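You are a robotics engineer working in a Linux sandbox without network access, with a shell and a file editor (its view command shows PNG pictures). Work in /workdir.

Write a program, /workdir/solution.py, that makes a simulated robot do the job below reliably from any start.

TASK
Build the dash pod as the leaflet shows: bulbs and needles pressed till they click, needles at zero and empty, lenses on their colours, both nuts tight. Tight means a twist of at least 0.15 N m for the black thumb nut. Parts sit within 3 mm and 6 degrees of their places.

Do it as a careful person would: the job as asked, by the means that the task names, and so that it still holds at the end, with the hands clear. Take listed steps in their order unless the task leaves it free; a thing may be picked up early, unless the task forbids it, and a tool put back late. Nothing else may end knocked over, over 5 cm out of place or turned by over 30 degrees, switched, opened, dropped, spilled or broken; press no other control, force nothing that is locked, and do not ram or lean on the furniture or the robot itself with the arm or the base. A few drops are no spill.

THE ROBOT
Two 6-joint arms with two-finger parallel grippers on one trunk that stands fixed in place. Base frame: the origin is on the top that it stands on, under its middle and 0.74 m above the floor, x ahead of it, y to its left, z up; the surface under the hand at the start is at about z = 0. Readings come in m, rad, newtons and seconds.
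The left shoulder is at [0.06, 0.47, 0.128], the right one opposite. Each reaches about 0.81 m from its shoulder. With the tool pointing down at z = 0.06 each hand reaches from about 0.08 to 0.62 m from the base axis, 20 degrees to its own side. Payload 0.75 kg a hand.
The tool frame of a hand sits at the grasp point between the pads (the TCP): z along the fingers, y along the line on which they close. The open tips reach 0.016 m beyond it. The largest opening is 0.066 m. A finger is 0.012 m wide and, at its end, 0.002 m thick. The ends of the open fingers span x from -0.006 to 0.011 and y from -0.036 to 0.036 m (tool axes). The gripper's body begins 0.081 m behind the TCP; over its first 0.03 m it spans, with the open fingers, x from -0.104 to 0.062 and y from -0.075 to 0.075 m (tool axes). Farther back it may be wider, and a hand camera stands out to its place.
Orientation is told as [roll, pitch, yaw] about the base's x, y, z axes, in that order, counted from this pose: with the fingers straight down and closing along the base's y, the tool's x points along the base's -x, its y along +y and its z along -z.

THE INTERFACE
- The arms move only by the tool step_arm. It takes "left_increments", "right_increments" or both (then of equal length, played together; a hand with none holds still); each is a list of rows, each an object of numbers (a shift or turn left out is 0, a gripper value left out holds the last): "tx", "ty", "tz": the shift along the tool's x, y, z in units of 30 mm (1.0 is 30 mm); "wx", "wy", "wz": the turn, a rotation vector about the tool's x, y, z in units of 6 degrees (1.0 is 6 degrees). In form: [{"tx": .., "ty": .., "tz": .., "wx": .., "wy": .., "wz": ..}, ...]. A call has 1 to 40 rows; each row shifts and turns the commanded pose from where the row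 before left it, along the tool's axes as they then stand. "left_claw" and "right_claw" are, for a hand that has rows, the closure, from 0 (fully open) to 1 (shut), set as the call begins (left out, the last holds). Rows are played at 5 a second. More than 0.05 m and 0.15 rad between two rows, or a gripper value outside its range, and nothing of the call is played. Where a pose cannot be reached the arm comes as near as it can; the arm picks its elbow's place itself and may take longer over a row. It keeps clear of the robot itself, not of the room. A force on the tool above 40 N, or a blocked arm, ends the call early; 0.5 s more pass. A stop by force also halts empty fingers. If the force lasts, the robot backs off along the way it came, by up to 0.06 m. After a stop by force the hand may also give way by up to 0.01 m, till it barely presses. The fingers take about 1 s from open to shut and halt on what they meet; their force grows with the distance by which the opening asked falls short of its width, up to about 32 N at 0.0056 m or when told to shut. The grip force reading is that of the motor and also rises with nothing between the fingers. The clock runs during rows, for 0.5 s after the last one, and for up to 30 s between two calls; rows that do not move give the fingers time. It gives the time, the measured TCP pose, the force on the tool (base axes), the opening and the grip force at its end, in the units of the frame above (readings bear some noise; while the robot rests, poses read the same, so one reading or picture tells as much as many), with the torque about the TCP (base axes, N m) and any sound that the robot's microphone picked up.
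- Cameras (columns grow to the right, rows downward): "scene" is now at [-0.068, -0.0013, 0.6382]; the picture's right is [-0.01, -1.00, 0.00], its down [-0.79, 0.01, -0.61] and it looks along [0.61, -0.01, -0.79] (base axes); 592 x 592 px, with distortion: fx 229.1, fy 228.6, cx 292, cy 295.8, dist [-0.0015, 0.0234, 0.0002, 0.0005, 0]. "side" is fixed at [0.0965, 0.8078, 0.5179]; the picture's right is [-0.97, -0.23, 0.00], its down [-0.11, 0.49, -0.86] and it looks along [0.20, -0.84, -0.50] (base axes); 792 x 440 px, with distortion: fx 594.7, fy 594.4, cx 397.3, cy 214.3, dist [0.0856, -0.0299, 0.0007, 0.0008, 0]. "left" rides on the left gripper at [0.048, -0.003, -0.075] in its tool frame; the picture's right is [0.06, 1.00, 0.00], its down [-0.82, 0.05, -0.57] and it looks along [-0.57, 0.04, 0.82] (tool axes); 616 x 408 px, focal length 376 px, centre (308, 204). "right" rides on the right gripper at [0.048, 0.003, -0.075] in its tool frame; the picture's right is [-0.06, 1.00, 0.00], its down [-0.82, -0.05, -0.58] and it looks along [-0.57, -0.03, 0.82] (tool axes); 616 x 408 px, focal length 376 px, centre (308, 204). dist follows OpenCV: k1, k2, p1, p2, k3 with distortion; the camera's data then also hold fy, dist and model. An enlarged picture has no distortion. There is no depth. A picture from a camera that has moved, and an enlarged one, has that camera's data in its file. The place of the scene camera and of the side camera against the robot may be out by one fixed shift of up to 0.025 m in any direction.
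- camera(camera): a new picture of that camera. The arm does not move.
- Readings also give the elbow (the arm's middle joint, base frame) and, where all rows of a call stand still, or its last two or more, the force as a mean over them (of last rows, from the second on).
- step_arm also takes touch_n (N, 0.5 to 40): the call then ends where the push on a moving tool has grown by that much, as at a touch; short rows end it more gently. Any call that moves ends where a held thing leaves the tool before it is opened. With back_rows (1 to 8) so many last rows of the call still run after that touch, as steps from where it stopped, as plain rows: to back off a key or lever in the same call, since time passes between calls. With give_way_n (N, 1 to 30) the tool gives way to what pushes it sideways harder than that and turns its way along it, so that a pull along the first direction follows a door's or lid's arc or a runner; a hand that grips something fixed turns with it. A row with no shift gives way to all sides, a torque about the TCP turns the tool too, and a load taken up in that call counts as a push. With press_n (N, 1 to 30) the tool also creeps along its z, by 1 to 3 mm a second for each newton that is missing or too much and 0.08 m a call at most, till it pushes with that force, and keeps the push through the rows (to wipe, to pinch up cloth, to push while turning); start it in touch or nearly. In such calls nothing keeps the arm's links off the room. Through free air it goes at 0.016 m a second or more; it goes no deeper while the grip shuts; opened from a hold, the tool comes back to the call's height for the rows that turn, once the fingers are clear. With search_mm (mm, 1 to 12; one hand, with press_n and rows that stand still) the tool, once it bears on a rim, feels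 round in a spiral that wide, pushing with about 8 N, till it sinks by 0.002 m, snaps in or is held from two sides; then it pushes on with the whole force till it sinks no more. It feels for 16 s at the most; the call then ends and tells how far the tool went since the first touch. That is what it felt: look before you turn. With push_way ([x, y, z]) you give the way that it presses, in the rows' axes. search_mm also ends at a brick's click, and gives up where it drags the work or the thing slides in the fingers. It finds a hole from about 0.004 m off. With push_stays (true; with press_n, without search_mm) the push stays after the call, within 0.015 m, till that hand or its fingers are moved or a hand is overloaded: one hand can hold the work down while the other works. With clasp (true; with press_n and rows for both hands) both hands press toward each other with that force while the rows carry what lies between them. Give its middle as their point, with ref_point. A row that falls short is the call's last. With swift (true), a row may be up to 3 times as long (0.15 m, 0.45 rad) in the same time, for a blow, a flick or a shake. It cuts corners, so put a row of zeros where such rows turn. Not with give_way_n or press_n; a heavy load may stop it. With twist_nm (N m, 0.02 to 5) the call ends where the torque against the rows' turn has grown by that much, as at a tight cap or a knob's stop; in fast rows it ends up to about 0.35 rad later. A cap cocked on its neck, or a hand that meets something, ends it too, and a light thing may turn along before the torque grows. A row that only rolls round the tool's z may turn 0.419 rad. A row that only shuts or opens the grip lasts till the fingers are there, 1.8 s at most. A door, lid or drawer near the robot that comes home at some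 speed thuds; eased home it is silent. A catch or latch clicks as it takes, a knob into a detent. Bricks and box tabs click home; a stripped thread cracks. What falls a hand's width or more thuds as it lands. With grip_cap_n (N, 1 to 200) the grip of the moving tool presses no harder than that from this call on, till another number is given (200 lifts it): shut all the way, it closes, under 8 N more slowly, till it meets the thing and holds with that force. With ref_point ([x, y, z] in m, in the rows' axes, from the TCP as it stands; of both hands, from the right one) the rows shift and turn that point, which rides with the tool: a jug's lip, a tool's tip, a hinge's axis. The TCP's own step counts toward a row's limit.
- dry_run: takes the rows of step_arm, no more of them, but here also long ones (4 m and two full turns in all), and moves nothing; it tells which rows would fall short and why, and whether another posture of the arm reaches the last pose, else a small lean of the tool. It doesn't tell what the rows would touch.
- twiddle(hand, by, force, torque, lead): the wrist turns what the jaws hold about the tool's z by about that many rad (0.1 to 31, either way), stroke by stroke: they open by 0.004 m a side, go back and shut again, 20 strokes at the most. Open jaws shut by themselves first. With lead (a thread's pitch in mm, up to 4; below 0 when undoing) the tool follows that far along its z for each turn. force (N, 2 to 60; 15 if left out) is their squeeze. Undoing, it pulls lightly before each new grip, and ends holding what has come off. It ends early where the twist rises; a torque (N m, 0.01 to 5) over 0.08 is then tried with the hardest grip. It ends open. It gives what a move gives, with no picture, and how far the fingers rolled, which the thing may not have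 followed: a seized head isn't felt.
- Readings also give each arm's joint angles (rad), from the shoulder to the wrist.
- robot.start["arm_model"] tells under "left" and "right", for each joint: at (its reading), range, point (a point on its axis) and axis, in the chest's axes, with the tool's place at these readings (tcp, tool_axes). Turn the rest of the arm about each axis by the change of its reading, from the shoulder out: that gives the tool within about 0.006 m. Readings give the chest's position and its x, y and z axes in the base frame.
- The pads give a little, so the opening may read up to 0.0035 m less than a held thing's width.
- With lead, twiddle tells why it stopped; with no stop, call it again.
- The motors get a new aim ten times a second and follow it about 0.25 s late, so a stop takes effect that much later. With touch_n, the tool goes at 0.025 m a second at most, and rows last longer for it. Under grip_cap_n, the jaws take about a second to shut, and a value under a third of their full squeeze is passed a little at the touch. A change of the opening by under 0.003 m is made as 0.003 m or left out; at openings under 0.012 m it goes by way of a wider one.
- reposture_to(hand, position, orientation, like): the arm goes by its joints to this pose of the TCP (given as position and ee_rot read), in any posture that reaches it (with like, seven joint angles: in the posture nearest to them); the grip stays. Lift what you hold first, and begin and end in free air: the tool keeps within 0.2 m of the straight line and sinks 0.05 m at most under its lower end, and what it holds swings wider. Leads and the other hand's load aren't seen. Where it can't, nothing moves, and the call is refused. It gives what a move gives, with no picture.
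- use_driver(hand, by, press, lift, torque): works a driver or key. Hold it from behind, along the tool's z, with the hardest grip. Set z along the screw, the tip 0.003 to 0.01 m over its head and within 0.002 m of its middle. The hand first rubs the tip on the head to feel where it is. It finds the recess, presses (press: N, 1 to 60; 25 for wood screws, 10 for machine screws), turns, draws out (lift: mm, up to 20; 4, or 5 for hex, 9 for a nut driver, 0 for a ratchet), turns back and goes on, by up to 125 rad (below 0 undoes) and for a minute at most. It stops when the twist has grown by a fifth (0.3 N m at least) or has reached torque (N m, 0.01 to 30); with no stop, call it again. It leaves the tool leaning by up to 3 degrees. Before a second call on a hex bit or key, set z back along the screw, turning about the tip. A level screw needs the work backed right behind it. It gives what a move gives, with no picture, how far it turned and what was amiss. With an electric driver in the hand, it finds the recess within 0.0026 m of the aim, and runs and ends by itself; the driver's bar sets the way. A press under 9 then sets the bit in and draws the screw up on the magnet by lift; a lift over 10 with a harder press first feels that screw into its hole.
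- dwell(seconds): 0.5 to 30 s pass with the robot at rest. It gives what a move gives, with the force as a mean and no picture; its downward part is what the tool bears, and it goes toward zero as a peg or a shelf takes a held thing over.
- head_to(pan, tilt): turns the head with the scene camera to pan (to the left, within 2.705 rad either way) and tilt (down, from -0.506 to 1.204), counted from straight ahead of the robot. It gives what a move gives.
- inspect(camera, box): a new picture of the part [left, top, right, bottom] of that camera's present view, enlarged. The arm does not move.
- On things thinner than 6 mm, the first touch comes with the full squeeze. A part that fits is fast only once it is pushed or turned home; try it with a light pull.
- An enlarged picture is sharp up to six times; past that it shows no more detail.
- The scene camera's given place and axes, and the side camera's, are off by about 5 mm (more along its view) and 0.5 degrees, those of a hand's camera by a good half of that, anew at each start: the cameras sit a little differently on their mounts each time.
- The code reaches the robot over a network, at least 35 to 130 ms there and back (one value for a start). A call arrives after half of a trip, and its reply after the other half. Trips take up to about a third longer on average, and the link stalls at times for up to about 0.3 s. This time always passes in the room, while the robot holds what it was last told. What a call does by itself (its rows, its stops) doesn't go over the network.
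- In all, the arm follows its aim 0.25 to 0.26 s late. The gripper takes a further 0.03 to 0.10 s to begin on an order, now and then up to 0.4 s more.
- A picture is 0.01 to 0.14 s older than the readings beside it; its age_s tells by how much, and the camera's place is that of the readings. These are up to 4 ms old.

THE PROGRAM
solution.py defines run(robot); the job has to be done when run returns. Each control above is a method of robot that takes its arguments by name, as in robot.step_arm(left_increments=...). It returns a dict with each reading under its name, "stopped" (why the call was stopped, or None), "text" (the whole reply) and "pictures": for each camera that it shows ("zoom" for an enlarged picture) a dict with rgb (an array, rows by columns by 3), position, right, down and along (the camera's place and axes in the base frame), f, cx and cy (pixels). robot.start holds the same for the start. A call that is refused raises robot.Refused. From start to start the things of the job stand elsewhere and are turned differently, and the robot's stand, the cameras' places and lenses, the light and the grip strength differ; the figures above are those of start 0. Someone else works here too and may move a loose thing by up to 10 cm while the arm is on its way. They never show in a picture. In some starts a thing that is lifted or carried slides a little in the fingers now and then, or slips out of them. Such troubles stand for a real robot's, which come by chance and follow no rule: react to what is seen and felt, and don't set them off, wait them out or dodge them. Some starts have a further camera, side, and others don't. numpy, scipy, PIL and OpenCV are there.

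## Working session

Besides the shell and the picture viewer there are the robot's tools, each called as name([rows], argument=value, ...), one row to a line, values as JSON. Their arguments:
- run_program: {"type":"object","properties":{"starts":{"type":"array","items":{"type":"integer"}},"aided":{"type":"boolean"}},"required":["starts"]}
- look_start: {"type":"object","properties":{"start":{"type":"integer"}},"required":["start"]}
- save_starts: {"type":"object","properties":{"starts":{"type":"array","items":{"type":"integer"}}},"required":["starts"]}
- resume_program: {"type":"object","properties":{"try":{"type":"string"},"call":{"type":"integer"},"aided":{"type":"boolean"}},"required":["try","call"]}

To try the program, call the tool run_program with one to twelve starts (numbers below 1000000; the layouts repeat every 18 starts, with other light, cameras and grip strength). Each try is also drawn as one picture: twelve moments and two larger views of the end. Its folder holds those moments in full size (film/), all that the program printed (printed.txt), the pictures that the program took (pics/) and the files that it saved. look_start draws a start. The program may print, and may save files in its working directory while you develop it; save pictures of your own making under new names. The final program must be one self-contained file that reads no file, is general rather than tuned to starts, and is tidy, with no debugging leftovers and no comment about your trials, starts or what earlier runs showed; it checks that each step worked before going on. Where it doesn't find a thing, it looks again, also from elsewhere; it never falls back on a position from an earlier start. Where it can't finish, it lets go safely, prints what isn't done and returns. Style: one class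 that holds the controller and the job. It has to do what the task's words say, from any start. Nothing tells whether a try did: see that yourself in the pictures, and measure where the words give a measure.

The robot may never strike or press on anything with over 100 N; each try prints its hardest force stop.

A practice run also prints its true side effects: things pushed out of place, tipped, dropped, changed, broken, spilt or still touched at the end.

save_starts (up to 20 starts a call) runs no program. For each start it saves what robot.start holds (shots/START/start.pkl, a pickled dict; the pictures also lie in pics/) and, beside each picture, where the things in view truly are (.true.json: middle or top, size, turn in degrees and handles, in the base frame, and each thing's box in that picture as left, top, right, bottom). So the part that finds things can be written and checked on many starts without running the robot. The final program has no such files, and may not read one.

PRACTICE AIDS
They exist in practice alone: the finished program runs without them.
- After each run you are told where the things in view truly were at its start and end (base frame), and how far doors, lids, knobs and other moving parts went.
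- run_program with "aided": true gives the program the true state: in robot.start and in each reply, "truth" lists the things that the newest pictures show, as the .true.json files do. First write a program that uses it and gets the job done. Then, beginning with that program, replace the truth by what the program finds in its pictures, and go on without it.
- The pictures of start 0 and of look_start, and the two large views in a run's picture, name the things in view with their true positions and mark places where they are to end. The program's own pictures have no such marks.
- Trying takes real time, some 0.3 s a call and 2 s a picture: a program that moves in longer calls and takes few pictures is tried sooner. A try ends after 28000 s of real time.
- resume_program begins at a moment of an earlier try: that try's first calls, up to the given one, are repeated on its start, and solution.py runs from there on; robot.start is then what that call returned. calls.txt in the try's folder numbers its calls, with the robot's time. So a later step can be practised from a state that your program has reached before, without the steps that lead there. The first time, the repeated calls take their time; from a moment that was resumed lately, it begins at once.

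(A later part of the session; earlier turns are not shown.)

```bash
cd /workdir && ls && wc -l src/*.py devx.py exp*.py && cat src/70_hand.py
```

```text
an.py
cal.py
devbase.py
devx.py
ed.py
ev.sh
exp.py
exp_full.py
exp_nut.py
fd.py
fingfit.py
ft.py
ftfit.py
grid.py
ident.py
kin.py
kinerr.py
kinerr2.py
kinerr3.py
lay.py
lg.sh
m1.py
mk.sh
mont.py
pano
pf1.py
pf2.py
pfit.py
pics
plot.py
pn.py
podfit.py
podfit2.py
podfit3.py
runs
shots
solution.py
src
start0
t.py
t2.py
tmp
vt.py
vv.py
   117 src/10_geom.py
    62 src/11_arm.py
   122 src/20_bench.py
   142 src/30_view.py
    67 src/35_room.py
    77 src/36_grasp.py
   202 src/37_parts.py
   251 src/38_find.py
   397 src/50_ctrl.py
    86 src/60_plan.py
   261 src/70_hand.py
    84 src/75_nut.py
    84 src/80_job.py
    81 devx.py
     4 exp.py
     4 exp_full.py
    37 exp_nut.py
  2078 total
    # ------------------------------------------------------------ handling

    def fit_near(self, views, kind, guess, spread):
        """Fits a part from a guess and, if that agrees poorly with the views, from others round it."""
        middle, best = shift(*kind.middle), (-np.inf, guess, 0.0)
        wanted = 0.9 * sum(len(shown_edges(view, kind, guess, self.heights)) for view in views)
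        for step in np.vstack([np.zeros(6), self.dice.multivariate_normal(np.zeros(6), 2.5 * spread, 24)]):
            if best[0] < 0.6:
                pose, share = fit_part(views, kind, guess, self.heights, spread, (3.5, 2.2, 1.4, 0.9, 0.6, 0.5), step, wanted)
                miss = gap(guess @ middle, pose @ middle)
                score = share - 0.03 * np.sqrt(miss @ np.linalg.solve(spread, miss))
                best = (score, pose, share) if score > best[0] + 0.02 else best
        return best[1:]

    def views_of(self, arm, pose):
        """What the head and a hand see of a place."""
        return [self.overview(pose), self.look(arm)]

    def measure(self, arm, part):
        """Measures anew a part that lies before a hand."""
        kind = part.kind
        self.remap(part)
        views = self.views_of(arm, part.pose)
        spread = spread_along(np.eye(4), (3, 3, 1), (kind.sway, kind.sway, 0.15))
        pose, share = self.fit_near(views, kind, part.pose, spread)
        self.note('refit', part, views, pose, share, part.pose, spread)
        if share < 0.4:
            raise Trouble('the %s is not where it was' % kind.name)
        part.pose = pose

    def holds(self, arm):
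        return arm.held is not None and arm.held.width - 3.5 < arm.width < arm.held.width + 1

    def check_grip(self, arm, part):
        """Measures how a part sits in the hand."""
        kind = part.kind
        if not self.holds(arm):
            raise Trouble('the %s is not in the hand' % kind.name)
        views, tool = self.views_of(arm, self.tool(arm) @ part.grip), self.tool(arm)
        guess = tool @ pinched(kind, part.grip)
        axes = tool @ spin('y', -lean_of(inverse(part.grip)))
        spread = spread_along(axes, (1.5, 0.25, 1.5), (0.02, 1.5 * kind.sway, 0.1))
        pose, share = self.fit_near(views, kind, guess, spread)
        self.note('grip', part, views, pose, share, guess, spread)
        if share < 0.35:
            raise Trouble('the %s sits askew in the hand' % kind.name)
        part.grip = inverse(tool) @ pose

    def plan_pick(self, part):
        """The arm and the grasp for a part; of several loose parts that are alike, it becomes the handiest."""
        self.remap(part)
        onward, plans = self.onward_costs(part), []
        for other in self.parts:
            loose = other.kind is part.kind and not (other.done or other.clicked or part.clicked)
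            if other.pose is not None and (loose or other is part):
                self.remap(other)
                other.pose = level(other.kind, other.pose)
                arm, grasp, cost = self.best_grasp(other, other.pose, onward)
                urgent = (other is part and self.moves > 0) or np.all(np.abs(other.pose[:2, 3]) < (60, 95))
                plans.append((cost - 100 * urgent, arm, grasp, other))
        cost, arm, grasp, other = min(plans, key=lambda plan: plan[0])
        self.note('grasp', part.kind.name, arm.name, 'lean %.0f cost %.1f' % (np.degrees(lean_of(grasp)), cost), 'ENDS' * int(by_ends(grasp)))
        part.pose, other.pose = other.pose, part.pose
        self.remap()
        if not np.isfinite(cost):
            raise Trouble('no grasp was found for the %s' % part.kind.name)
        return arm, grasp

    def reach_for(self, part):
        """Brings open fingers close over a part; gives the arm and the grasp."""
        for _ in range(3):
            arm, grasp = self.plan_pick(part)
            planned, part.width = part.pose, part.kind.length if by_ends(grasp) else part.kind.width
            self.jaws(arm, opening(part.width))
            self.travel(arm, joints_for(arm, raised(part.pose @ grasp, 34.0)))
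            self.measure(arm, part)
            if np.linalg.norm(gap(planned, part.pose) * (1, 1, 1, 20, 20, 20)) < 4:
                break
        self.glide(arm, raised(part.pose @ grasp, 24.0))
        self.glide(arm, raised(part.pose @ grasp, 7.0), 5)
        self.measure(arm, part)
        return arm, grasp

    def pinch(self, arm, grasp, part):
        self.settle(arm, part.pose @ grasp, (1.2, 1.2, 0.8), tries=4)
        self.jaws(arm, 0, rows=5)
        self.note('closed', arm, part.pose @ grasp)
        arm.held, part.grip = part, inverse(self.tool(arm)) @ part.pose

    def take(self, arm, grasp, part):
        """Shuts the fingers, which stand close over their place, on a part and lifts it."""
        self.pinch(arm, grasp, part)
        part.pose = None
        self.glide(arm, shift(z=30.0) @ self.tool(arm))
        self.check_grip(arm, part)
        return arm

    def push(self, arm, goal, force, rows=3):
        """Leads the tool to a pose and has it lean downward there with a force."""
        q = joints_for(arm, goal)
        if not in_range(q, -0.05):
            raise Trouble('the %s arm cannot reach its goal' % arm.name)
        give = -force * jacobian(arm.side, q)[2] / 1000 / PUSH_STIFFNESS
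        way = np.clip((q + give - arm.q) / 0.003, -1, 1)
        aims = list(np.linspace(arm.aim_q, q + give + lag_terms(arm.side, q, way) @ arm.lag, rows + 1)[1:])
        self.play(arm, aims + aims[-1:])

    def ease(self, arm):
        """Takes the load off the tool where it is."""
        self.play(arm, list(np.linspace(arm.aim_q, arm.q + lag_terms(arm.side, arm.q, np.zeros(6)) @ arm.lag, 4)[1:]))

    def let_go(self, arm, part):
        self.ease(arm)
        part.pose, arm.held = self.tool(arm) @ part.grip, None
        self.jaws(arm, opening(part.width), rows=4)

    def set_down(self, arm, part):
        """Puts a part on the board; one that comes to lie on its side is taken again from its other end."""
        station, tumble = self.best_station(arm, part)
        self.note('station', (station @ part.grip)[:3, 3], (station @ part.grip)[:3, 2], tumble)
        self.travel(arm, joints_for(arm, shift(z=25.0) @ station))
        self.look(arm)
        self.glide(arm, shift(z=5.0) @ station, 5)
        self.dip(arm, station, (3, 1.5, 0))
        self.push(arm, station, 2)
        self.let_go(arm, part)
        if not tumble:
            return self.glide(arm, shift(z=30.0) @ self.tool(arm))
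        part.pose = level(part.kind, part.pose)
        same_line = (part.pose @ part.kind.grasps)[..., :3, 1] @ station[:3, 1] > 0.98
        onward = self.onward_costs(part) + np.where([other is arm for other in self.arms], 0, np.inf)[:, None, None]
        _, grasp, cost = self.best_grasp(part, part.pose, onward, same_line)
        self.note('tumble', 'lean %.0f cost %.1f' % (np.degrees(lean_of(grasp)), cost))
        if not np.isfinite(cost):
            return self.glide(arm, shift(z=30.0) @ self.tool(arm))
        self.glide(arm, shift(z=3.0) @ self.tool(arm))
        self.glide(arm, shift(z=3.0) @ part.pose @ grasp)
        if part.kind.round:
            self.measure(arm, part)
        self.take(arm, grasp, part)

    def enter(self, arm, part, seat):
        """Lowers a part at its seat, each time with a better aim, till it has found its way in."""
        kind = part.kind
        self.travel(arm, joints_for(arm, shift(z=kind.clear + 22) @ seat @ inverse(part.grip)))
        self.check_grip(arm, part)
        self.glide(arm, shift(z=kind.clear + 7) @ seat @ inverse(part.grip), 5)
        self.check_grip(arm, part)
        bias = self.settle(arm, shift(z=kind.clear + 3) @ seat @ inverse(part.grip), (0.8, 0.8, 2.5), part.grip, 3)
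        heights = np.arange(kind.clear + 2, kind.mouth - 5.1, -1.75)
        sight = spin('z', np.arctan2(*(seat - self.tool(arm) @ arm.mount)[1::-1, 3]))
        for probe in carry(sight, PROBES):
            self.dip(arm, shift(*bias + probe) @ seat @ inverse(part.grip), heights)
            miss = gap(self.tool(arm) @ part.grip, seat)
            self.note('peck', miss * (1, 1, 1, 57, 57, 57), bias, probe, arm.force)
            if -miss[2] < kind.mouth - 2:
                part.grip = inverse(self.tool(arm)) @ shift(*-probe) @ self.tool(arm) @ part.grip
                return
            bias[:2] += np.clip(0.6 * (miss + np.r_[probe, 0, 0, 0])[:2], -1, 1)
            bias[2] -= 0.8 * (arm.force[2] < 5)
            self.dip(arm, shift(*bias[:2]) @ seat @ inverse(part.grip), [kind.mouth + 6] * 2)
            self.check_grip(arm, part)
            heights = kind.mouth + np.arange(5.5, -5.1, -1.75)
        raise Trouble('the %s does not go into its seat' % kind.name)

    def insert(self, arm, part, seat):
        kind = part.kind
        self.heard = ''
        self.enter(arm, part, seat)
        self.dip(arm, seat @ inverse(part.grip), np.arange(max(kind.mouth - 6, 1), 0, -2.5))
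        for force in (3, 7, 11) if kind.clicks else (3,):
            self.push(arm, seat @ inverse(part.grip), force)
            self.note('pushed', arm, part, seat, force)
            part.clicked = 'snap' in self.heard
            if part.clicked:
                break
        self.let_go(arm, part)
        self.glide(arm, shift(z=30.0) @ self.tool(arm), 6)
        part.clicked = 'snap' in self.heard
        self.check_seat(arm, part)

    def check_seat(self, arm, part):
        """Measures a part at its seat, with the hand that put it there and, once that has gone, with the head."""
        self.remap()
        near = self.look(arm)
        self.park(arm)
        self.remap(part)
        part.pose = self.fit_seat([self.overview(part.seat), near], part)
        self.remap()
        if part.pose is None:
            raise Trouble('the %s is not in its seat' % part.kind.name)

    def fit_seat(self, views, part):
        """The pose of a part if it is at its seat or nearly so, else None."""
        kind = part.kind
        spread = spread_along(np.eye(4), (0.7, 0.7, 1.5), (kind.sway / 2, kind.sway / 2, 0.05 + 0.1 * kind.clicks))
        pose, share = self.fit_near(views, kind, part.seat, spread)
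        gain, most = likeness(close_up(views[0], kind, carry(pose, kind.middle[None])[0], 70, 110), kind, pose, self.heights)
        self.note('seat', part, views, pose, share, part.seat, spread, gain / most)
        return pose if part.clicked or (share > 0.35 and share + gain / most > 0.7) else None

    def press(self, part):
        """Presses on the top of a part with shut fingers till it clicks."""
        top = part.seat @ shift(z=part.kind.length)
        tools = top @ spin('z', TURNS) @ DOWN @ shift(-PAD_MIDDLE, 0.0, -TIP)
        self.remap(part)
        costs = self.stance_costs(tools, 0.0)
        if not np.isfinite(costs).any():
            raise Trouble('no hand can press the %s' % part.kind.name)
        side, turn = np.unravel_index(costs.argmin(), costs.shape)
        arm, tool = self.arms[side], tools[turn]
        self.remap()
        self.jaws(arm, 0)
        self.travel(arm, joints_for(arm, shift(z=25.0) @ tool))
        self.look(arm)
        self.glide(arm, shift(z=9.0) @ tool, 5)
        self.look(arm)
        bias = self.settle(arm, shift(z=4.5) @ tool, (0.8, 0.8, 1.5), tries=5)
        self.heard = ''
        self.dip(arm, shift(*bias) @ tool, (3, 1.5, 0))
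        for force in range(6, 37, 5):
            self.push(arm, tool, force)
            self.note('press', force, gap(tool @ PAD, self.tool(arm) @ PAD) * (1, 1, 1, 57, 57, 57), arm.force)
            part.clicked = 'snap' in self.heard
            if part.clicked or self.tool(arm)[2, 3] < tool[2, 3] - 3:
                break
        self.ease(arm)
        self.glide(arm, shift(z=25.0) @ tool, 6)
        self.check_seat(arm, part)

    def set_to_zero(self, part):
        """Turns a needle that has clicked on askew about its shaft."""
        arm, grasp = self.reach_for(part)
        self.pinch(arm, grasp, part)
        arm.held = None
        self.glide(arm, part.seat @ inverse(part.grip), 2, free=False)
        self.let_go(arm, part)
        self.glide(arm, shift(z=30.0) @ self.tool(arm), 6)
        self.check_seat(arm, part)

    @staticmethod
    def seated(part):
        """Whether a part was last measured in its seat."""
        middle = shift(*part.kind.middle)
        miss = gap(part.seat @ middle, part.pose @ middle)
        turn = np.arccos(min(part.pose[2, 2], 1.0)) if part.kind.round else np.linalg.norm(miss[3:])
        if part.clicked and part.kind.name == 'bulb':
            return True
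        return np.linalg.norm(miss[:2]) < 2.5 and abs(miss[2]) < 2.5 and turn < np.radians(9 if part.kind.round else 4.5)

    def bring(self, part):
        """Brings a part from where it lies to its seat, with new grasps on the way if need be."""
        for self.moves in range(6):
            arm = next((arm for arm in self.arms if arm.held is part), None) or self.take(*self.reach_for(part), part)
            self.remap()
            seat = self.best_seat(arm, part)
            if seat is not None:
                return self.start_nut(arm, part, seat) if part.kind.name == 'nut' else self.insert(arm, part, seat)
            self.set_down(arm, part)
        raise Trouble('no way was found to bring the %s to its seat' % part.kind.name)
```

```bash
cd /workdir && cat src/38_find.py
```

```text
# ---------------------------------------------------------------- finding the parts

# Each colour has a weight, and lies within some planes in the space of log(red / green),
# log(green / blue) and log(brightness), all counted from the colour of the pod's floor.
COLOURS = {'green': (1.0, [(-8, 0, 0, -1.6)]),
           'blue': (1.0, [(0, -10, 0, -2.2)]),
           'red': (1.0, [(11, -10, 0, -2.4), (11, 0, 1.5, -3.0)]),
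           'orange': (1.0, [(10, 2, 0, -1.2), (3, 16, 4, -6.4)]),
           'yellow': (1.5, [(-28, 18, 0.7, -1.5), (10, 0, 1, 2.5), (0, 0, 5, 4.5), (-10, 0, 0, 3.2)]),
           'white': (1.0, [(-10, -20, 4, 2.5), (0, 0, 9, 4.8), (10, 10, 0, 2.2), (15, 0, 0, 3.0)]),
           'pale': (0.5, [(-4, -10, 3, 2.0), (0, 0, 8, 6.0), (10, 10, 0, 2.2)]),
           'black': (1.0, [(-2, -8, -6, -4.3)]),
           'hole': (2.0, [(0, 0, -4, -3.0)]),
           'bore': (3.0, [(0, 0, -5, -0.9)]),
           'print': (4.0, [(25, -20, 0, -0.3), (0, 0, 8, 5.0)]),
           'metal': (0.4, [(0, -10, 0, 1.5)]),
           'brass': (0.3, [(-20, 22, -2, -3.5)]),
           'glass': (0.0, [(0, 0, 0, 0)])}
SHADES = list(COLOURS)


def floor_colour(view):
    points = np.c_[ring(*RINGS[1][:2], 12.0), np.full(25, POD_FLOOR)]
    return np.median(sample(view.image, project(view, points)), 0)


def rescale(view, scale, low, size):
    """A piece of a view, from a corner on, in another scale."""
    low, size = np.floor(low), np.array(size, int)
    span = np.rint(size / scale).astype(int)
    layers = [cv2.warpAffine(layer, np.c_[np.eye(2), -low], tuple(span.tolist()), flags=cv2.INTER_NEAREST, borderValue=1)
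              for layer in (view.image, view.covered)]
    image, covered = (cv2.resize(layer, tuple(size.tolist()), interpolation=cv2.INTER_AREA) for layer in layers)
    scale = size / span
    return Record(image=image, covered=covered, pose=view.pose, white=view.white, f=view.f * scale.mean(),
                  centre=(view.centre - low + 0.5) * scale - 0.5)


def close_up(view, kind, point, across, size):
    """A square piece of a view round a point, in a scale in which a part is so many pixels across."""
    scale = across / kind.size * np.linalg.norm(point - view.pose[:3, 3]) / view.f
    piece = rescale(view, scale, project(view, point) - size / scale / 2, (size, size))
    piece.signs = {shape.colour: sign_of(piece, shape.colour) for shape in kind.pieces + kind.spots}
    return piece


def sign_of(view, colour):
    """How much each pixel speaks for a colour, or against it."""
    logs = np.log((view.image + 5) / (np.float32(view.white) + 5))
    red, green, blue = np.moveaxis(logs, 2, 0)
    bright = np.maximum(np.maximum(red, green), blue)
    weight, planes = COLOURS[colour]
    inside = np.min([a * (red - green) + b * (green - blue) + c * bright + d for a, b, c, d in planes], 0)
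    return weight * np.clip(inside, -1, 1) * (view.covered == 0)


def stencil(view, kind, pose, heights=None):
    """For each pixel of a view, the place in SHADES of the colour that a part shows there; -1 beside it."""
    eye = carry(inverse(pose), view.pose[None, :3, 3])[0]
    shapes = sorted(kind.pieces, key=lambda piece: -np.linalg.norm(piece.corners.mean(0) - eye))
    shapes += [patch for patch in kind.spots if (eye[2] - patch.corners[0, 2]) * patch.up > 0]
    image = np.full(view.covered.shape, -1, np.int8)
    for shape in shapes:
        corners = carry(pose, shape.corners)
        corners = corners if heights is None else corners[unhidden(view, corners + (0, 0, 1.5), heights)]
        if len(corners) > 2:
            outline = cv2.convexHull(np.rint(16 * project(view, corners)).astype(np.int32))
            cv2.fillConvexPoly(image, outline, SHADES.index(shape.colour), shift=4)
    return image


def likeness(piece, kind, pose, heights=None):
    """How much a close-up speaks for a part at a pose, and how much it could."""
    image = np.where(piece.covered, -1, stencil(piece, kind, pose, heights))
    signs = [(sign[image == SHADES.index(colour)], COLOURS[colour][0]) for colour, sign in piece.signs.items()]
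    return sum(values.sum() for values, _ in signs), sum(len(values) * weight for values, weight in signs) + 1


def sight_line(view, pixel):
    return unit(view.pose[:3, :3] @ np.r_[(pixel - view.centre) / view.f, 1])


def unrest_of(kind, poses, heights):
    """How far a part at each of these poses is from lying at rest: in the air, sunk in or about to tip."""
    skin = carry(poses, kind.skin)
    gaps = skin[..., 2] - height_at(heights, skin)
    least = gaps.min(1, keepdims=True)
    spread = (skin - carry(poses, kind.mass[None]))[..., :2] @ ring(0, 0, 1, 8).T
    tipping = -np.where((gaps < least + 1.5)[..., None], spread, -kind.size).max(1).min(1)
    return np.abs(least[:, 0]) + 0.3 * np.clip(tipping, 0, 12)


def lay_down(view, kind, pose, heights):
    """Slides a part along the line of sight to where it comes to rest."""
    middle = carry(pose, kind.middle[None])[0]
    line = middle - view.pose[:3, 3]
    poses = shift(*np.outer(line / line[2], np.arange(4, 60 + kind.middle[2] * 2, 0.7) - middle[2])) @ pose
    return poses[unrest_of(kind, poses, heights).argmin()]


def grain(view):
    """The way of the edges in a view, as the cosine and the sine of twice their normal's angle."""
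    down, right = np.gradient(cv2.GaussianBlur(np.log(view.image + 10), (0, 0), 0.7), axis=(0, 1))
    layers = [(right ** 2 - down ** 2).sum(2), 2 * (right * down).sum(2)]
    strength = np.hypot(*layers) + 0.002
    return [cv2.GaussianBlur(layer / strength * (view.covered == 0), (0, 0), 0.6) for layer in layers]


def edge_stencils(view, kind, pose):
    """What the edges of a part would add to the grain of a view."""
    edges = shown_edges(view, kind, pose, None)
    pixels = project(view, edges[:, :3])
    x, y = unit(project(view, edges[:, :3] + 0.1 * edges[:, 3:6]) - pixels).T
    layers = np.zeros((2, *view.covered.shape), np.float32)
    layers[(slice(None), *np.rint(pixels).astype(int).T[::-1])] = y ** 2 - x ** 2, -2 * x * y
    return layers / (np.hypot(*layers).sum() + 1)


def rough_poses(view, kind, point):
    """For each way in which a part may lean, the poses near a point in which it fits a view best."""
    piece, found = close_up(view, kind, point, 32, 96), {}
    layers, blank = grain(piece), Record(**dict(vars(piece), covered=0 * piece.covered))
    area = 1.5 * (stencil(piece, kind, shift(*point - kind.middle)) >= 0).sum()
    for attitude in kind.rests:
        pose = shift(*point) @ attitude @ shift(*-kind.middle)
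        image = stencil(piece, kind, pose)[22:-22, 22:-22]
        pairs = [(sign, np.float32((image == SHADES.index(colour)) / area)) for colour, sign in piece.signs.items()]
        pairs += zip(layers, edge_stencils(blank, kind, pose)[:, 22:-22, 22:-22])
        score = sum(cv2.matchTemplate(layer, pattern, cv2.TM_CCORR) for layer, pattern in pairs)
        step = np.array(np.unravel_index(score.argmax(), score.shape))[::-1] - 22
        line = sight_line(piece, project(piece, point) + step) * np.linalg.norm(point - view.pose[:3, 3])
        found.setdefault(round(attitude[2, 2], 2), []).append((score.max(), shift(*view.pose[:3, 3] + line - point) @ pose))
    found = [sorted(entries, key=lambda entry: -entry[0])[:2] for entries in found.values()]
    limit = max(0.3, 0.6 * max(entries[0][0] for entries in found))
    return [pose for entries in found for score, pose in entries if score > limit]


def flipped(kind, pose):
    """A part's pose with its ends exchanged."""
    return pose @ shift(*kind.middle) @ spin('x', np.pi) @ shift(*-kind.middle)


def turn_to_fit(views, kind, pose):
    """Turns a gauge or a needle about its own axis till its colours are where some views show them."""
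    pieces = [close_up(view, kind, pose[:3, 3], 100, 200) for view in views]
    poses = pose @ spin('z', FINE_TURNS[np.abs(wrap(FINE_TURNS)).argsort()])
    return max(poses, key=lambda turned_pose: sum(likeness(piece, kind, turned_pose)[0] for piece in pieces))


def judge(views, kind, guesses, heights, spread, reaches):
    """Fits a part from each of some guesses and says how well each outcome agrees with the views."""
    fits = [fit_part(views, kind, guess, heights, spread, reaches) for guess in guesses]
    for fit in fits:
        piece = close_up(views[0], kind, carry(fit.pose, kind.middle[None])[0], 70, 110)
        fit.gain, most = likeness(piece, kind, fit.pose, heights)
        fit.colour = fit.gain / most
        fit.good = fit.share > 0.35 and fit.share + fit.colour > 0.85
    for fit in fits:
        fit.score = (1.6 * (fit.share - 0.4) * fit.seen / max(other.seen for other in fits)
                     + fit.gain / max(100, *(other.gain for other in fits)))
    return fits


def seek_at(views, kind, point, heights):
    """The best fit of a part that lies near a point, if there is any."""
    view, lowered = views[0], cv2.erode(heights, np.ones((3, 3), np.uint8))
    guesses = rough_poses(view, kind, point)
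    guesses += [flipped(kind, guess) for guess in guesses if kind.even and abs(guess[2, 2]) < 0.1]
    guesses = [lay_down(view, kind, guess, lowered) for guess in guesses]
    guesses += [shift(x, y, RACK_FLOOR) for x, y in RACK_HOLES if kind.name == 'bulb' and np.hypot(x - point[0], y - point[1]) < 20]
    reaches = np.maximum(kind.size * np.array([0.07, 0.045, 0.03, 0.015]), (2.0, 1.5, 1.0, 0.8))
    spread = spread_along(np.eye(4), kind.size * np.array([0.08, 0.08, 0.02]), (0.05, 0.05, 0.15))
    if 'print' in [patch.colour for patch in kind.spots]:
        guesses = [turn_to_fit([view], kind, fit_part([view], kind, guess, heights, spread, reaches).pose) for guess in guesses]
    for _ in range(2):
        fits = judge(views, kind, guesses, heights, spread, reaches)
        fits.sort(key=lambda fit: 0.06 * unrest_of(kind, fit.pose[None], lowered)[0] - fit.score)
        guesses = [lay_down(view, kind, fit.pose, lowered) for fit in fits[:3]]
    return fits[0] if fits else None


def hide_part(view, kind, pose):
    for piece in kind.pieces:
        cover_up(view, carry(pose, piece.corners), 1.2 * view.f / np.linalg.norm(pose[:3, 3] - view.pose[:3, 3]))


def in_work_area(view):
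    """Which pixels of a view look at the part of the table that the hands can get at."""
    rows, columns = np.indices(view.covered.shape)
    lines = np.dstack([(np.dstack([columns, rows]) - view.centre) / view.f, np.ones(rows.shape)]) @ view.pose[:3, :3].T
    places = view.pose[:2, 3] + lines[..., :2] * (view.pose[2, 3] - 15) / np.maximum(-lines[..., 2:], 0.01)
    return np.all((places > WORK_AREA.min(0)) & (places < WORK_AREA.max(0)), -1)


def seek(view, kind, heights, count):
    """Looks through a view for up to so many parts of a kind; gives their fits, the best first."""
    scale = 8 / min(kind.size, 60) * view.pose[2, 3] / view.f
    small = rescale(view, scale, (0, 0), np.array(view.covered.shape[::-1]) * scale)
    hints = np.max([sign_of(small, colour) for colour in kind.colours], 0).clip(0) * in_work_area(small)
    width = 0.25 * kind.size * small.f / view.pose[2, 3]
    hints, fits = cv2.GaussianBlur(hints, (0, 0), width) - cv2.GaussianBlur(hints, (0, 0), 2.5 * width), []
    view = Record(**dict(vars(view), covered=view.covered.copy()))
    for _ in range(2 * count + 3):
        pixel = np.array(np.unravel_index(hints.argmax(), hints.shape))[::-1]
        if hints.max() < 0.04 or sum(fit.share + fit.colour > 1.2 for fit in fits) >= count:
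            break
        cv2.circle(hints, pixel.tolist(), int(2.2 * width), 0, -1)
        line = sight_line(small, pixel)
        point = view.pose[:3, 3] + line * (20 - view.pose[2, 3]) / min(line[2], -0.1)
        fit = seek_at([view], kind, point, heights)
        if fit and fit.good:
            fits.append(fit)
            hide_part(view, kind, fit.pose)
    return sorted(fits, key=lambda fit: -fit.share - fit.colour)[:count]


def leaflet_points(across, up):
    across, up = np.broadcast_arrays(across, up)
    return np.c_[up / LEAFLET_SLOPE, across, up]


def find_leaflet(view):
    """The pose of the middle of the leaflet's foot, found by the sheet being lighter than the table."""
    def border(inset):
        sides = [leaflet_points(way * (LEAFLET_HALF - inset), np.arange(8, 50, 4)) for way in (1, -1)]
        return np.vstack([leaflet_points(np.linspace(-200, 200, 21), 1.5 * inset)] + sides)

    grey = cv2.GaussianBlur(view.image.mean(2), (0, 0), 3)
    x, y, turn = (axis.ravel() for axis in np.meshgrid(np.arange(140, 230, 3), np.arange(-150, 151, 3), np.arange(-0.1, 0.11, 0.025)))
    poses = (shift(x, y) @ spin('z', turn)).astype(np.float32)
    inner, outer = (sample(grey, project(view, carry(poses, border(inset)))).sum(1) for inset in (4, -4))
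    return poses[(inner - outer).argmax()].astype(float)


def hide_pod(view, kind, open_pod):
    """Leaves the pod out of a view, or only what has the colour of a kind of part in it."""
    solids = [prism(box(-59, 78, -113, 113), BOARD_TOP, WALL_TOP)] * (not open_pod)
    solids += [turned([(4.5, WALL_TOP), (4.5, STUD_TOP)], x, y) for x, y in STUDS]
    solids += [turned([(12.8, POD_FLOOR)], *place) for place, colour in zip(SOCKETS, LENS_COLOURS) if colour in kind.colours]
    solids += [turned([(8, POD_FLOOR), (8, SOCKET_TOP)], *place) for place in SOCKETS if 'black' in kind.colours]
    for corners in solids:
        cover_up(view, corners, 1)


def hide_fixtures(view, base, leaflet):
    """Leaves out of a view what looks like a part but is none."""
    sheet = np.vstack([leaflet_points(np.array([-1, 1]) * (LEAFLET_HALF + 5), up) for up in (-6, 300)])
    for corners in [carry(leaflet, sheet), prism(box(-132, -112, -61, 61), 12, 12.5)] + fixtures(base):
        cover_up(view, corners, view.f / 300)
```

```bash
cd /workdir && cat src/10_geom.py src/11_arm.py src/20_bench.py
```

```text
"""Builds the dash pod: five bulbs, four lenses, two gauges, two needles, the cover and two nuts.

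Lengths are in mm. Poses are 4 x 4 matrices in the bench frame, whose origin lies on the table
under the middle of the board. Both arms and all cameras are tied to that frame by fitting the
edges of the board and the pod to their pictures.
"""
from types import SimpleNamespace as Record

import cv2
import numpy as np
from scipy.spatial import ConvexHull
from scipy.spatial.transform import Rotation

cv2.setNumThreads(1)


# ---------------------------------------------------------------- geometry

def shift(x=0.0, y=0.0, z=0.0):
    x, y, z = np.broadcast_arrays(x, y, z)
    pose = np.tile(np.eye(4), x.shape + (1, 1))
    pose[..., :3, 3] = np.stack([x, y, z], -1)
    return pose


def spin(axis, angle):
    """Turn about the axis 'x', 'y' or 'z' by an angle (or an array of angles) in radians."""
    i, j = {'x': (1, 2), 'y': (2, 0), 'z': (0, 1)}[axis]
    pose = np.tile(np.eye(4), np.shape(angle) + (1, 1))
    pose[..., i, i] = pose[..., j, j] = np.cos(angle)
    pose[..., j, i] = np.sin(angle)
    pose[..., i, j] = -np.sin(angle)
    return pose


def frame(rotation, position):
    pose = np.eye(4)
    pose[:3, :3], pose[:3, 3] = rotation, position
    return pose


def inverse(pose):
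    return np.linalg.inv(pose)


def carry(pose, points):
    """Points (n x 3) given in the frame of a pose, or of many poses, in the outer frame."""
    return points @ np.swapaxes(pose[..., :3, :3], -1, -2) + pose[..., None, :3, 3]


def nudge(pose, step):
    """Shifts a pose by step[:3] and turns it about its own origin by step[3:], in outer axes."""
    return frame(Rotation.from_rotvec(step[3:]).as_matrix() @ pose[:3, :3], pose[:3, 3] + step[:3])


def gap(start, end):
    """The step that nudges one pose into another."""
    turn = end[..., :3, :3] @ np.swapaxes(start[..., :3, :3], -1, -2)
    return np.concatenate([end[..., :3, 3] - start[..., :3, 3], Rotation.from_matrix(turn).as_rotvec()], -1)


def unit(vector):
    return vector / (np.linalg.norm(vector, axis=-1, keepdims=True) + 1e-12)


def wrap(angle):
    return (angle + np.pi) % (2 * np.pi) - np.pi


# ---------------------------------------------------------------- the arms

DOWN = np.diag([-1.0, 1.0, -1.0, 1.0])
UPPER_ARM, ELBOW_BEND = np.hypot(59.55, 300.0), np.arctan2(59.55, 300.0)
FOREARM, HAND = 300.0, 199.7
JOINT_LOW = np.array([-3.05, -1.81, 0.45, -3.0, 0.25, -3.0])
JOINT_HIGH = np.array([3.05, 1.22, 3.05, 3.0, 2.15, 3.0])
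PARK = np.array([-0.55, -0.7, 2.25, 0.0, 1.45, 0.0])


def links(side, q):
    """Frames of the six joints and the tool in the base frame; side is 1 (left) or -1 (right)."""
    q = np.moveaxis(q, -1, 0)
    waist = shift(60.0, 470.0 * side, 128.0) @ spin('z', -side * q[0])
    shoulder = waist @ spin('y', q[1])
    elbow = shoulder @ shift(59.55, 0.0, 300.0) @ spin('y', q[2])
    forearm = elbow @ shift(z=FOREARM) @ spin('z', -side * q[3])
    wrist = forearm @ spin('y', q[4])
    roll = wrist @ spin('z', -side * q[5])
    return waist, shoulder, elbow, forearm, wrist, roll, roll @ shift(z=HAND)


def forward(side, q):
    return links(side, q)[-1]


def backward(side, tool):
    """Joint angles for tool poses; NaN where out of reach."""
    x, y, z = np.moveaxis(tool[..., :3, 3] - HAND * tool[..., :3, 2] - (60.0, 470.0 * side, 128.0), -1, 0)
    heading, reach = np.arctan2(y, x), np.hypot(x, y)
    cosine = (reach ** 2 + z ** 2 - UPPER_ARM ** 2 - FOREARM ** 2) / (2 * UPPER_ARM * FOREARM)
    elbow = np.arccos(np.where(np.abs(cosine) < 1, cosine, np.nan))
    lift = np.arctan2(reach, z) - np.arctan2(FOREARM * np.sin(elbow), UPPER_ARM + FOREARM * cosine)
    rest = np.swapaxes(spin('z', heading) @ spin('y', lift + elbow), -1, -2) @ tool
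    return np.stack([-side * heading, lift - ELBOW_BEND, elbow + ELBOW_BEND,
                     -side * np.arctan2(rest[..., 1, 2], rest[..., 0, 2]),
                     np.arccos(np.clip(rest[..., 2, 2], -1, 1)),
                     -side * np.arctan2(rest[..., 2, 1], -rest[..., 2, 0])], -1)


def jacobian(side, q):
    """Tool step (mm, rad) for each radian of each joint."""
    *joints, tool = links(side, q)
    axes = [joint[..., :3, 1] if i in (1, 2, 4) else -side * joint[..., :3, 2] for i, joint in enumerate(joints)]
    return np.stack([np.concatenate([np.cross(axis, tool[..., :3, 3] - joint[..., :3, 3]), axis], -1)
                     for axis, joint in zip(axes, joints)], -1)


def gravity_torques(side, q):
    """Torque (N m) that the arm's weight puts on each joint."""
    *joints, tool = links(side, q)
    elbow, wrist = joints[2][..., :3, 3], joints[4][..., :3, 3]
    weights = [(8.0, elbow), (4.4, wrist), (7.4, tool[..., :3, 3] - 90 * tool[..., :3, 2])]
    torques = []
    for i, joint in enumerate(joints):
        axis = joint[..., :3, 1] if i in (1, 2, 4) else -side * joint[..., :3, 2]
        lever = sum(weight * (place - joint[..., :3, 3]) for weight, place in weights[min(max(i - 1, 0), 2):])
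        torques.append((axis[..., 1] * lever[..., 0] - axis[..., 0] * lever[..., 1]) / 1000)
    return np.stack(torques, -1)


# The errors of an arm: where the bench lies (6), joint offsets (6), sag of the joints (6), the
# pose of the hand on the wrist (6), and what is left over in the present posture (6).
ERROR_SPREAD = np.r_[25, 25, 2, 0.002, 0.002, 0.03, [0.04] * 6, 0, 0.002, 0.004, 0.005, 0.005, 0,
                     [1.0] * 3, [0.005] * 3, [0.2] * 3, [0.0008] * 3]


def true_pose(arm, q, errors=None):
    """Where the tool really is, in the bench frame, when the joints read q."""
    errors = arm.errors if errors is None else errors
    bent = q + errors[6:12] + errors[12:18] * gravity_torques(arm.side, q)
    return nudge(np.eye(4), errors[:6]) @ arm.base @ forward(arm.side, bent) @ hand_error(errors)


def hand_error(errors):
    return nudge(np.eye(4), errors[18:24] + errors[24:])


def joints_for(arm, tool):
    """What the joints have to read for the tool to be at these poses of the bench frame."""
    base = nudge(np.eye(4), arm.errors[:6]) @ arm.base
    q = backward(arm.side, inverse(base) @ tool @ inverse(hand_error(arm.errors))) - arm.errors[6:12]
    return q - arm.errors[12:18] * gravity_torques(arm.side, q)


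def in_range(q, margin=0.0):
    """Whether postures keep clear of the joints' ends and of the straight wrist."""
    return np.all((q > JOINT_LOW + margin) & (q < JOINT_HIGH - margin), -1)


# A joint stays behind its aim by a sag and by friction, both of which grow with its load.
STIFFNESS = np.array([43.0, 265.0, 227.0, 10.4, 37.0, 10.4])
PUSH_STIFFNESS = np.array([55.0, 250.0, 220.0, 55.0, 70.0, 30.0])
LAG_GUESS = np.r_[[0.0] * 6, [-0.4] * 6, 0.0018, 0.005, 0.004, 0.0025, 0.0028, 0.0018, [0.3] * 6]
LAG_SPREAD = np.r_[0.0005, 0.003, 0.003, 0.001, 0.001, 0.001, [0.35] * 6,
                   0.0007, 0.003, 0.002, 0.001, 0.001, 0.001, [0.2] * 6]


def lag_terms(side, q, way):
    """The matrix that turns an arm's lag figures into each joint's lag when it moves that way."""
    load = gravity_torques(side, q) / STIFFNESS
    return np.hstack([np.eye(6), np.diag(load), np.diag(way), np.diag(way * np.abs(load))])


def kalman(mean, spread, terms, surprise, noise):
    gain = np.linalg.solve(terms @ spread @ terms.T + noise, terms @ spread).T
    spread = spread - gain @ terms @ spread
    return mean + gain @ surprise, (spread + spread.T) / 2


# ---------------------------------------------------------------- the bench

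BOARD_TOP, RACK_FLOOR, POD_FLOOR, SOCKET_TOP, WALL_TOP, STUD_TOP = 12.0, 12.8, 26.0, 34.0, 38.0, 74.0
SOCKETS = [(-27.0, 51.0), (-27.0, 17.0), (-27.0, -17.0), (-27.0, -51.0), (6.0, -17.0)]
LENS_COLOURS = ['green', 'blue', 'red', 'orange']
STUDS = [(26.0, 96.0), (26.0, -96.0)]
RINGS = [(32.0, -50.0, 20.2, -np.pi / 2), (26.0, 26.0, 30.2, np.pi / 2)]
RACK_HOLES = [(-100.0, 145.0 + 40 * i) for i in range(5)]
LEAFLET_HALF, LEAFLET_SLOPE = 213.0, 1.9
EAR_TOP, THREAD, PITCH, TIGHT, STROKE = 65.3, 7.5, 1.25, 0.15, 5.6
MAP_CORNER, MAP_SHAPE = np.array([-400.0, -650.0]), (800, 1300)


def ring(x, y, radius, count=24, start=0.0, end=2 * np.pi):
    angle = np.linspace(start, end, count + 1)
    return np.c_[x + radius * np.cos(angle), y + radius * np.sin(angle)]


def box(x0, x1, y0, y1):
    return np.array([(x0, y0), (x1, y0), (x1, y1), (x0, y1), (x0, y0)], float)


def prism(outline, low, high):
    return np.vstack([np.c_[outline, np.full(len(outline), z)] for z in (low, high)])


def pod_outline(inset=0.0):
    """The rounded trapezium of the pod's wall."""
    corners = [(-25.7, -57.8, -180, -100.7), (47.8, -71.7, -100.7, 0), (47.8, 71.7, 0, 100.7), (-25.7, 57.8, 100.7, 180)]
    line = np.vstack([ring(x, y, 18.3 - inset, 6, *np.radians([start, end])) for x, y, start, end in corners])
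    return np.vstack([line, line[:1]])


def edge_points(line, z, contrast, spacing):
    """Rows of middle, run and contrast (1: lighter on the left, -1: darker, 0: either) for the bits of a line."""
    line = np.c_[line, np.full(len(line), z)] if line.shape[1] == 2 else line
    rows = []
    for a, b in zip(line, line[1:]):
        count = max(1, int(np.linalg.norm(b - a) / spacing))
        rows += [np.r_[a + (b - a) * (i + 0.5) / count, (b - a) / count, contrast] for i in range(count)]
    return np.array(rows)


def circle_points(x, y, z, radius, contrast, count, start=0.0, end=2 * np.pi):
    angle = start + (end - start) * (np.arange(count) + 0.5) / count
    cos, sin, one, bit = radius * np.cos(angle), radius * np.sin(angle), np.ones(count), (end - start) / count
    return np.c_[x + cos, y + sin, z * one, -sin * bit, cos * bit, 0 * one, contrast * one]


WORK_AREA = box(-270, 250, -510, 510)
LOOKOUTS = [(60, 30), (110, 200), (60, 380), (-120, 300), (-160, 100),
            (60, -30), (110, -200), (60, -380), (-120, -300), (-160, -100)]


def bench_edges():
    edges = [edge_points(box(-139.3, 139.3, -349.3, 349.3), BOARD_TOP, 1, 10),
             edge_points(box(-58.6, 77.7, -112.5, 112.5), 19.8, 0, 7),
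             edge_points(box(-112.45, -87.5, 132.5, 317.4), 19.8, 1, 8),
             edge_points(box(-131.1, -112.9, -60.25, 60.25), 12.2, 1, 6),
             edge_points(pod_outline(), WALL_TOP, 1, 5), edge_points(pod_outline(3.5), WALL_TOP, -1, 5)]
    for x, y in SOCKETS:
        edges += [circle_points(x, y, 33.25, 7.5, 0, 16), circle_points(x, y, 32.75, 4.37, -1, 12)]
    edges += [circle_points(x, y, 26.25, 12.37, 0, 24) for x, y in SOCKETS[:4]]
    for x, y, radius, notch in RINGS:
        edges += [circle_points(x, y, 33.0, radius + wall, contrast, int(1.4 * radius), notch + 0.25, notch + 6.03)
                  for wall, contrast in ((0.0, -1), (3.33, 1))]
    edges += [circle_points(x, y, 38.1, 9.56, 1, 16) for x, y in STUDS]
    edges += [circle_points(x, y, 20.3, 4.2, 1, 10) for x in (-47.95, 68.1) for y in (-103.0, 103.0)]
    edges += [circle_points(x, y, 19.8, 4.4, -1, 10) for x, y in RACK_HOLES]
    return np.vstack(edges)


def paint(heights, outline, top):
    """Sets a height map (one cell to the mm) to a height within an outline."""
    cv2.fillPoly(heights, [np.round((outline - MAP_CORNER)[:, ::-1] * 16).astype(np.int32)], float(top), shift=4)


def height_at(heights, points):
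    cell = np.clip(np.rint(points[..., :2] - MAP_CORNER).astype(np.int32), 0, np.array(MAP_SHAPE) - 1)
    return heights[cell[..., 0], cell[..., 1]]


def bench_heights():
    heights = np.zeros(MAP_SHAPE, np.float32)
    shapes = [(box(-139, 139, -349, 349), BOARD_TOP), (box(-112, -88, 133, 317), 19.8), (box(-70, 88, -30, 30), 19.8),
              (box(-16, 35, -123, 123), 19.8), (box(-58, 77, -112, 112), 19.8),
              (pod_outline(0.4), WALL_TOP), (pod_outline(3.6), POD_FLOOR)]
    for x, y, radius, _ in RINGS:
        shapes += [(ring(x, y, radius + 2.9, 48), 33.0), (ring(x, y, radius, 48), POD_FLOOR)]
    for x, y in SOCKETS:
        shapes += [(ring(x, y, 7.0), 33.25), (ring(x, y, 4.6), POD_FLOOR)]
    shapes += [(ring(x, y, 4.6), RACK_FLOOR) for x, y in RACK_HOLES]
    for x, y in STUDS:
        shapes += [(ring(x, y, 9.0), WALL_TOP), (ring(x, y, 4.0), STUD_TOP)]
    for outline, top in shapes:
        paint(heights, outline, top)
    return heights


def fixtures(base):
    """The corners of the robot's feet, shoulders and mast, with the berth that its arms give them."""
    foot = np.array([(x, way * y) for x, y in ((116, 64), (53, 129), (-32, 129), (-120, 64)) for way in (1, -1)])
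    shapes = [(ring(0, 0, 56), 48), (ring(-10, 0, 40), 150)]
    for y in (470, -470):
        shapes += [(foot + (60, y), 52), (ring(60, y, 97), 250)]
    return [carry(base, prism(outline, 0, top)) for outline, top in shapes]


def surroundings(base, leaflet):
    """The height map of the bench with the leaflet behind it and the robot's mast and feet."""
    heights = BENCH_HEIGHTS.copy()
    for x in range(-4, 170, 4):
        outline = np.c_[box(x, 220, -LEAFLET_HALF - 4, LEAFLET_HALF + 4), np.zeros(5)]
        paint(heights, carry(leaflet, outline)[:, :2], min(LEAFLET_SLOPE * (x + 8), 300))
    for corners in fixtures(base):
        paint(heights, cv2.convexHull(np.float32(corners[:, :2]))[:, 0], corners[:, 2].max())
    return heights


BENCH_EDGES, BENCH_HEIGHTS = bench_edges(), bench_heights()
```

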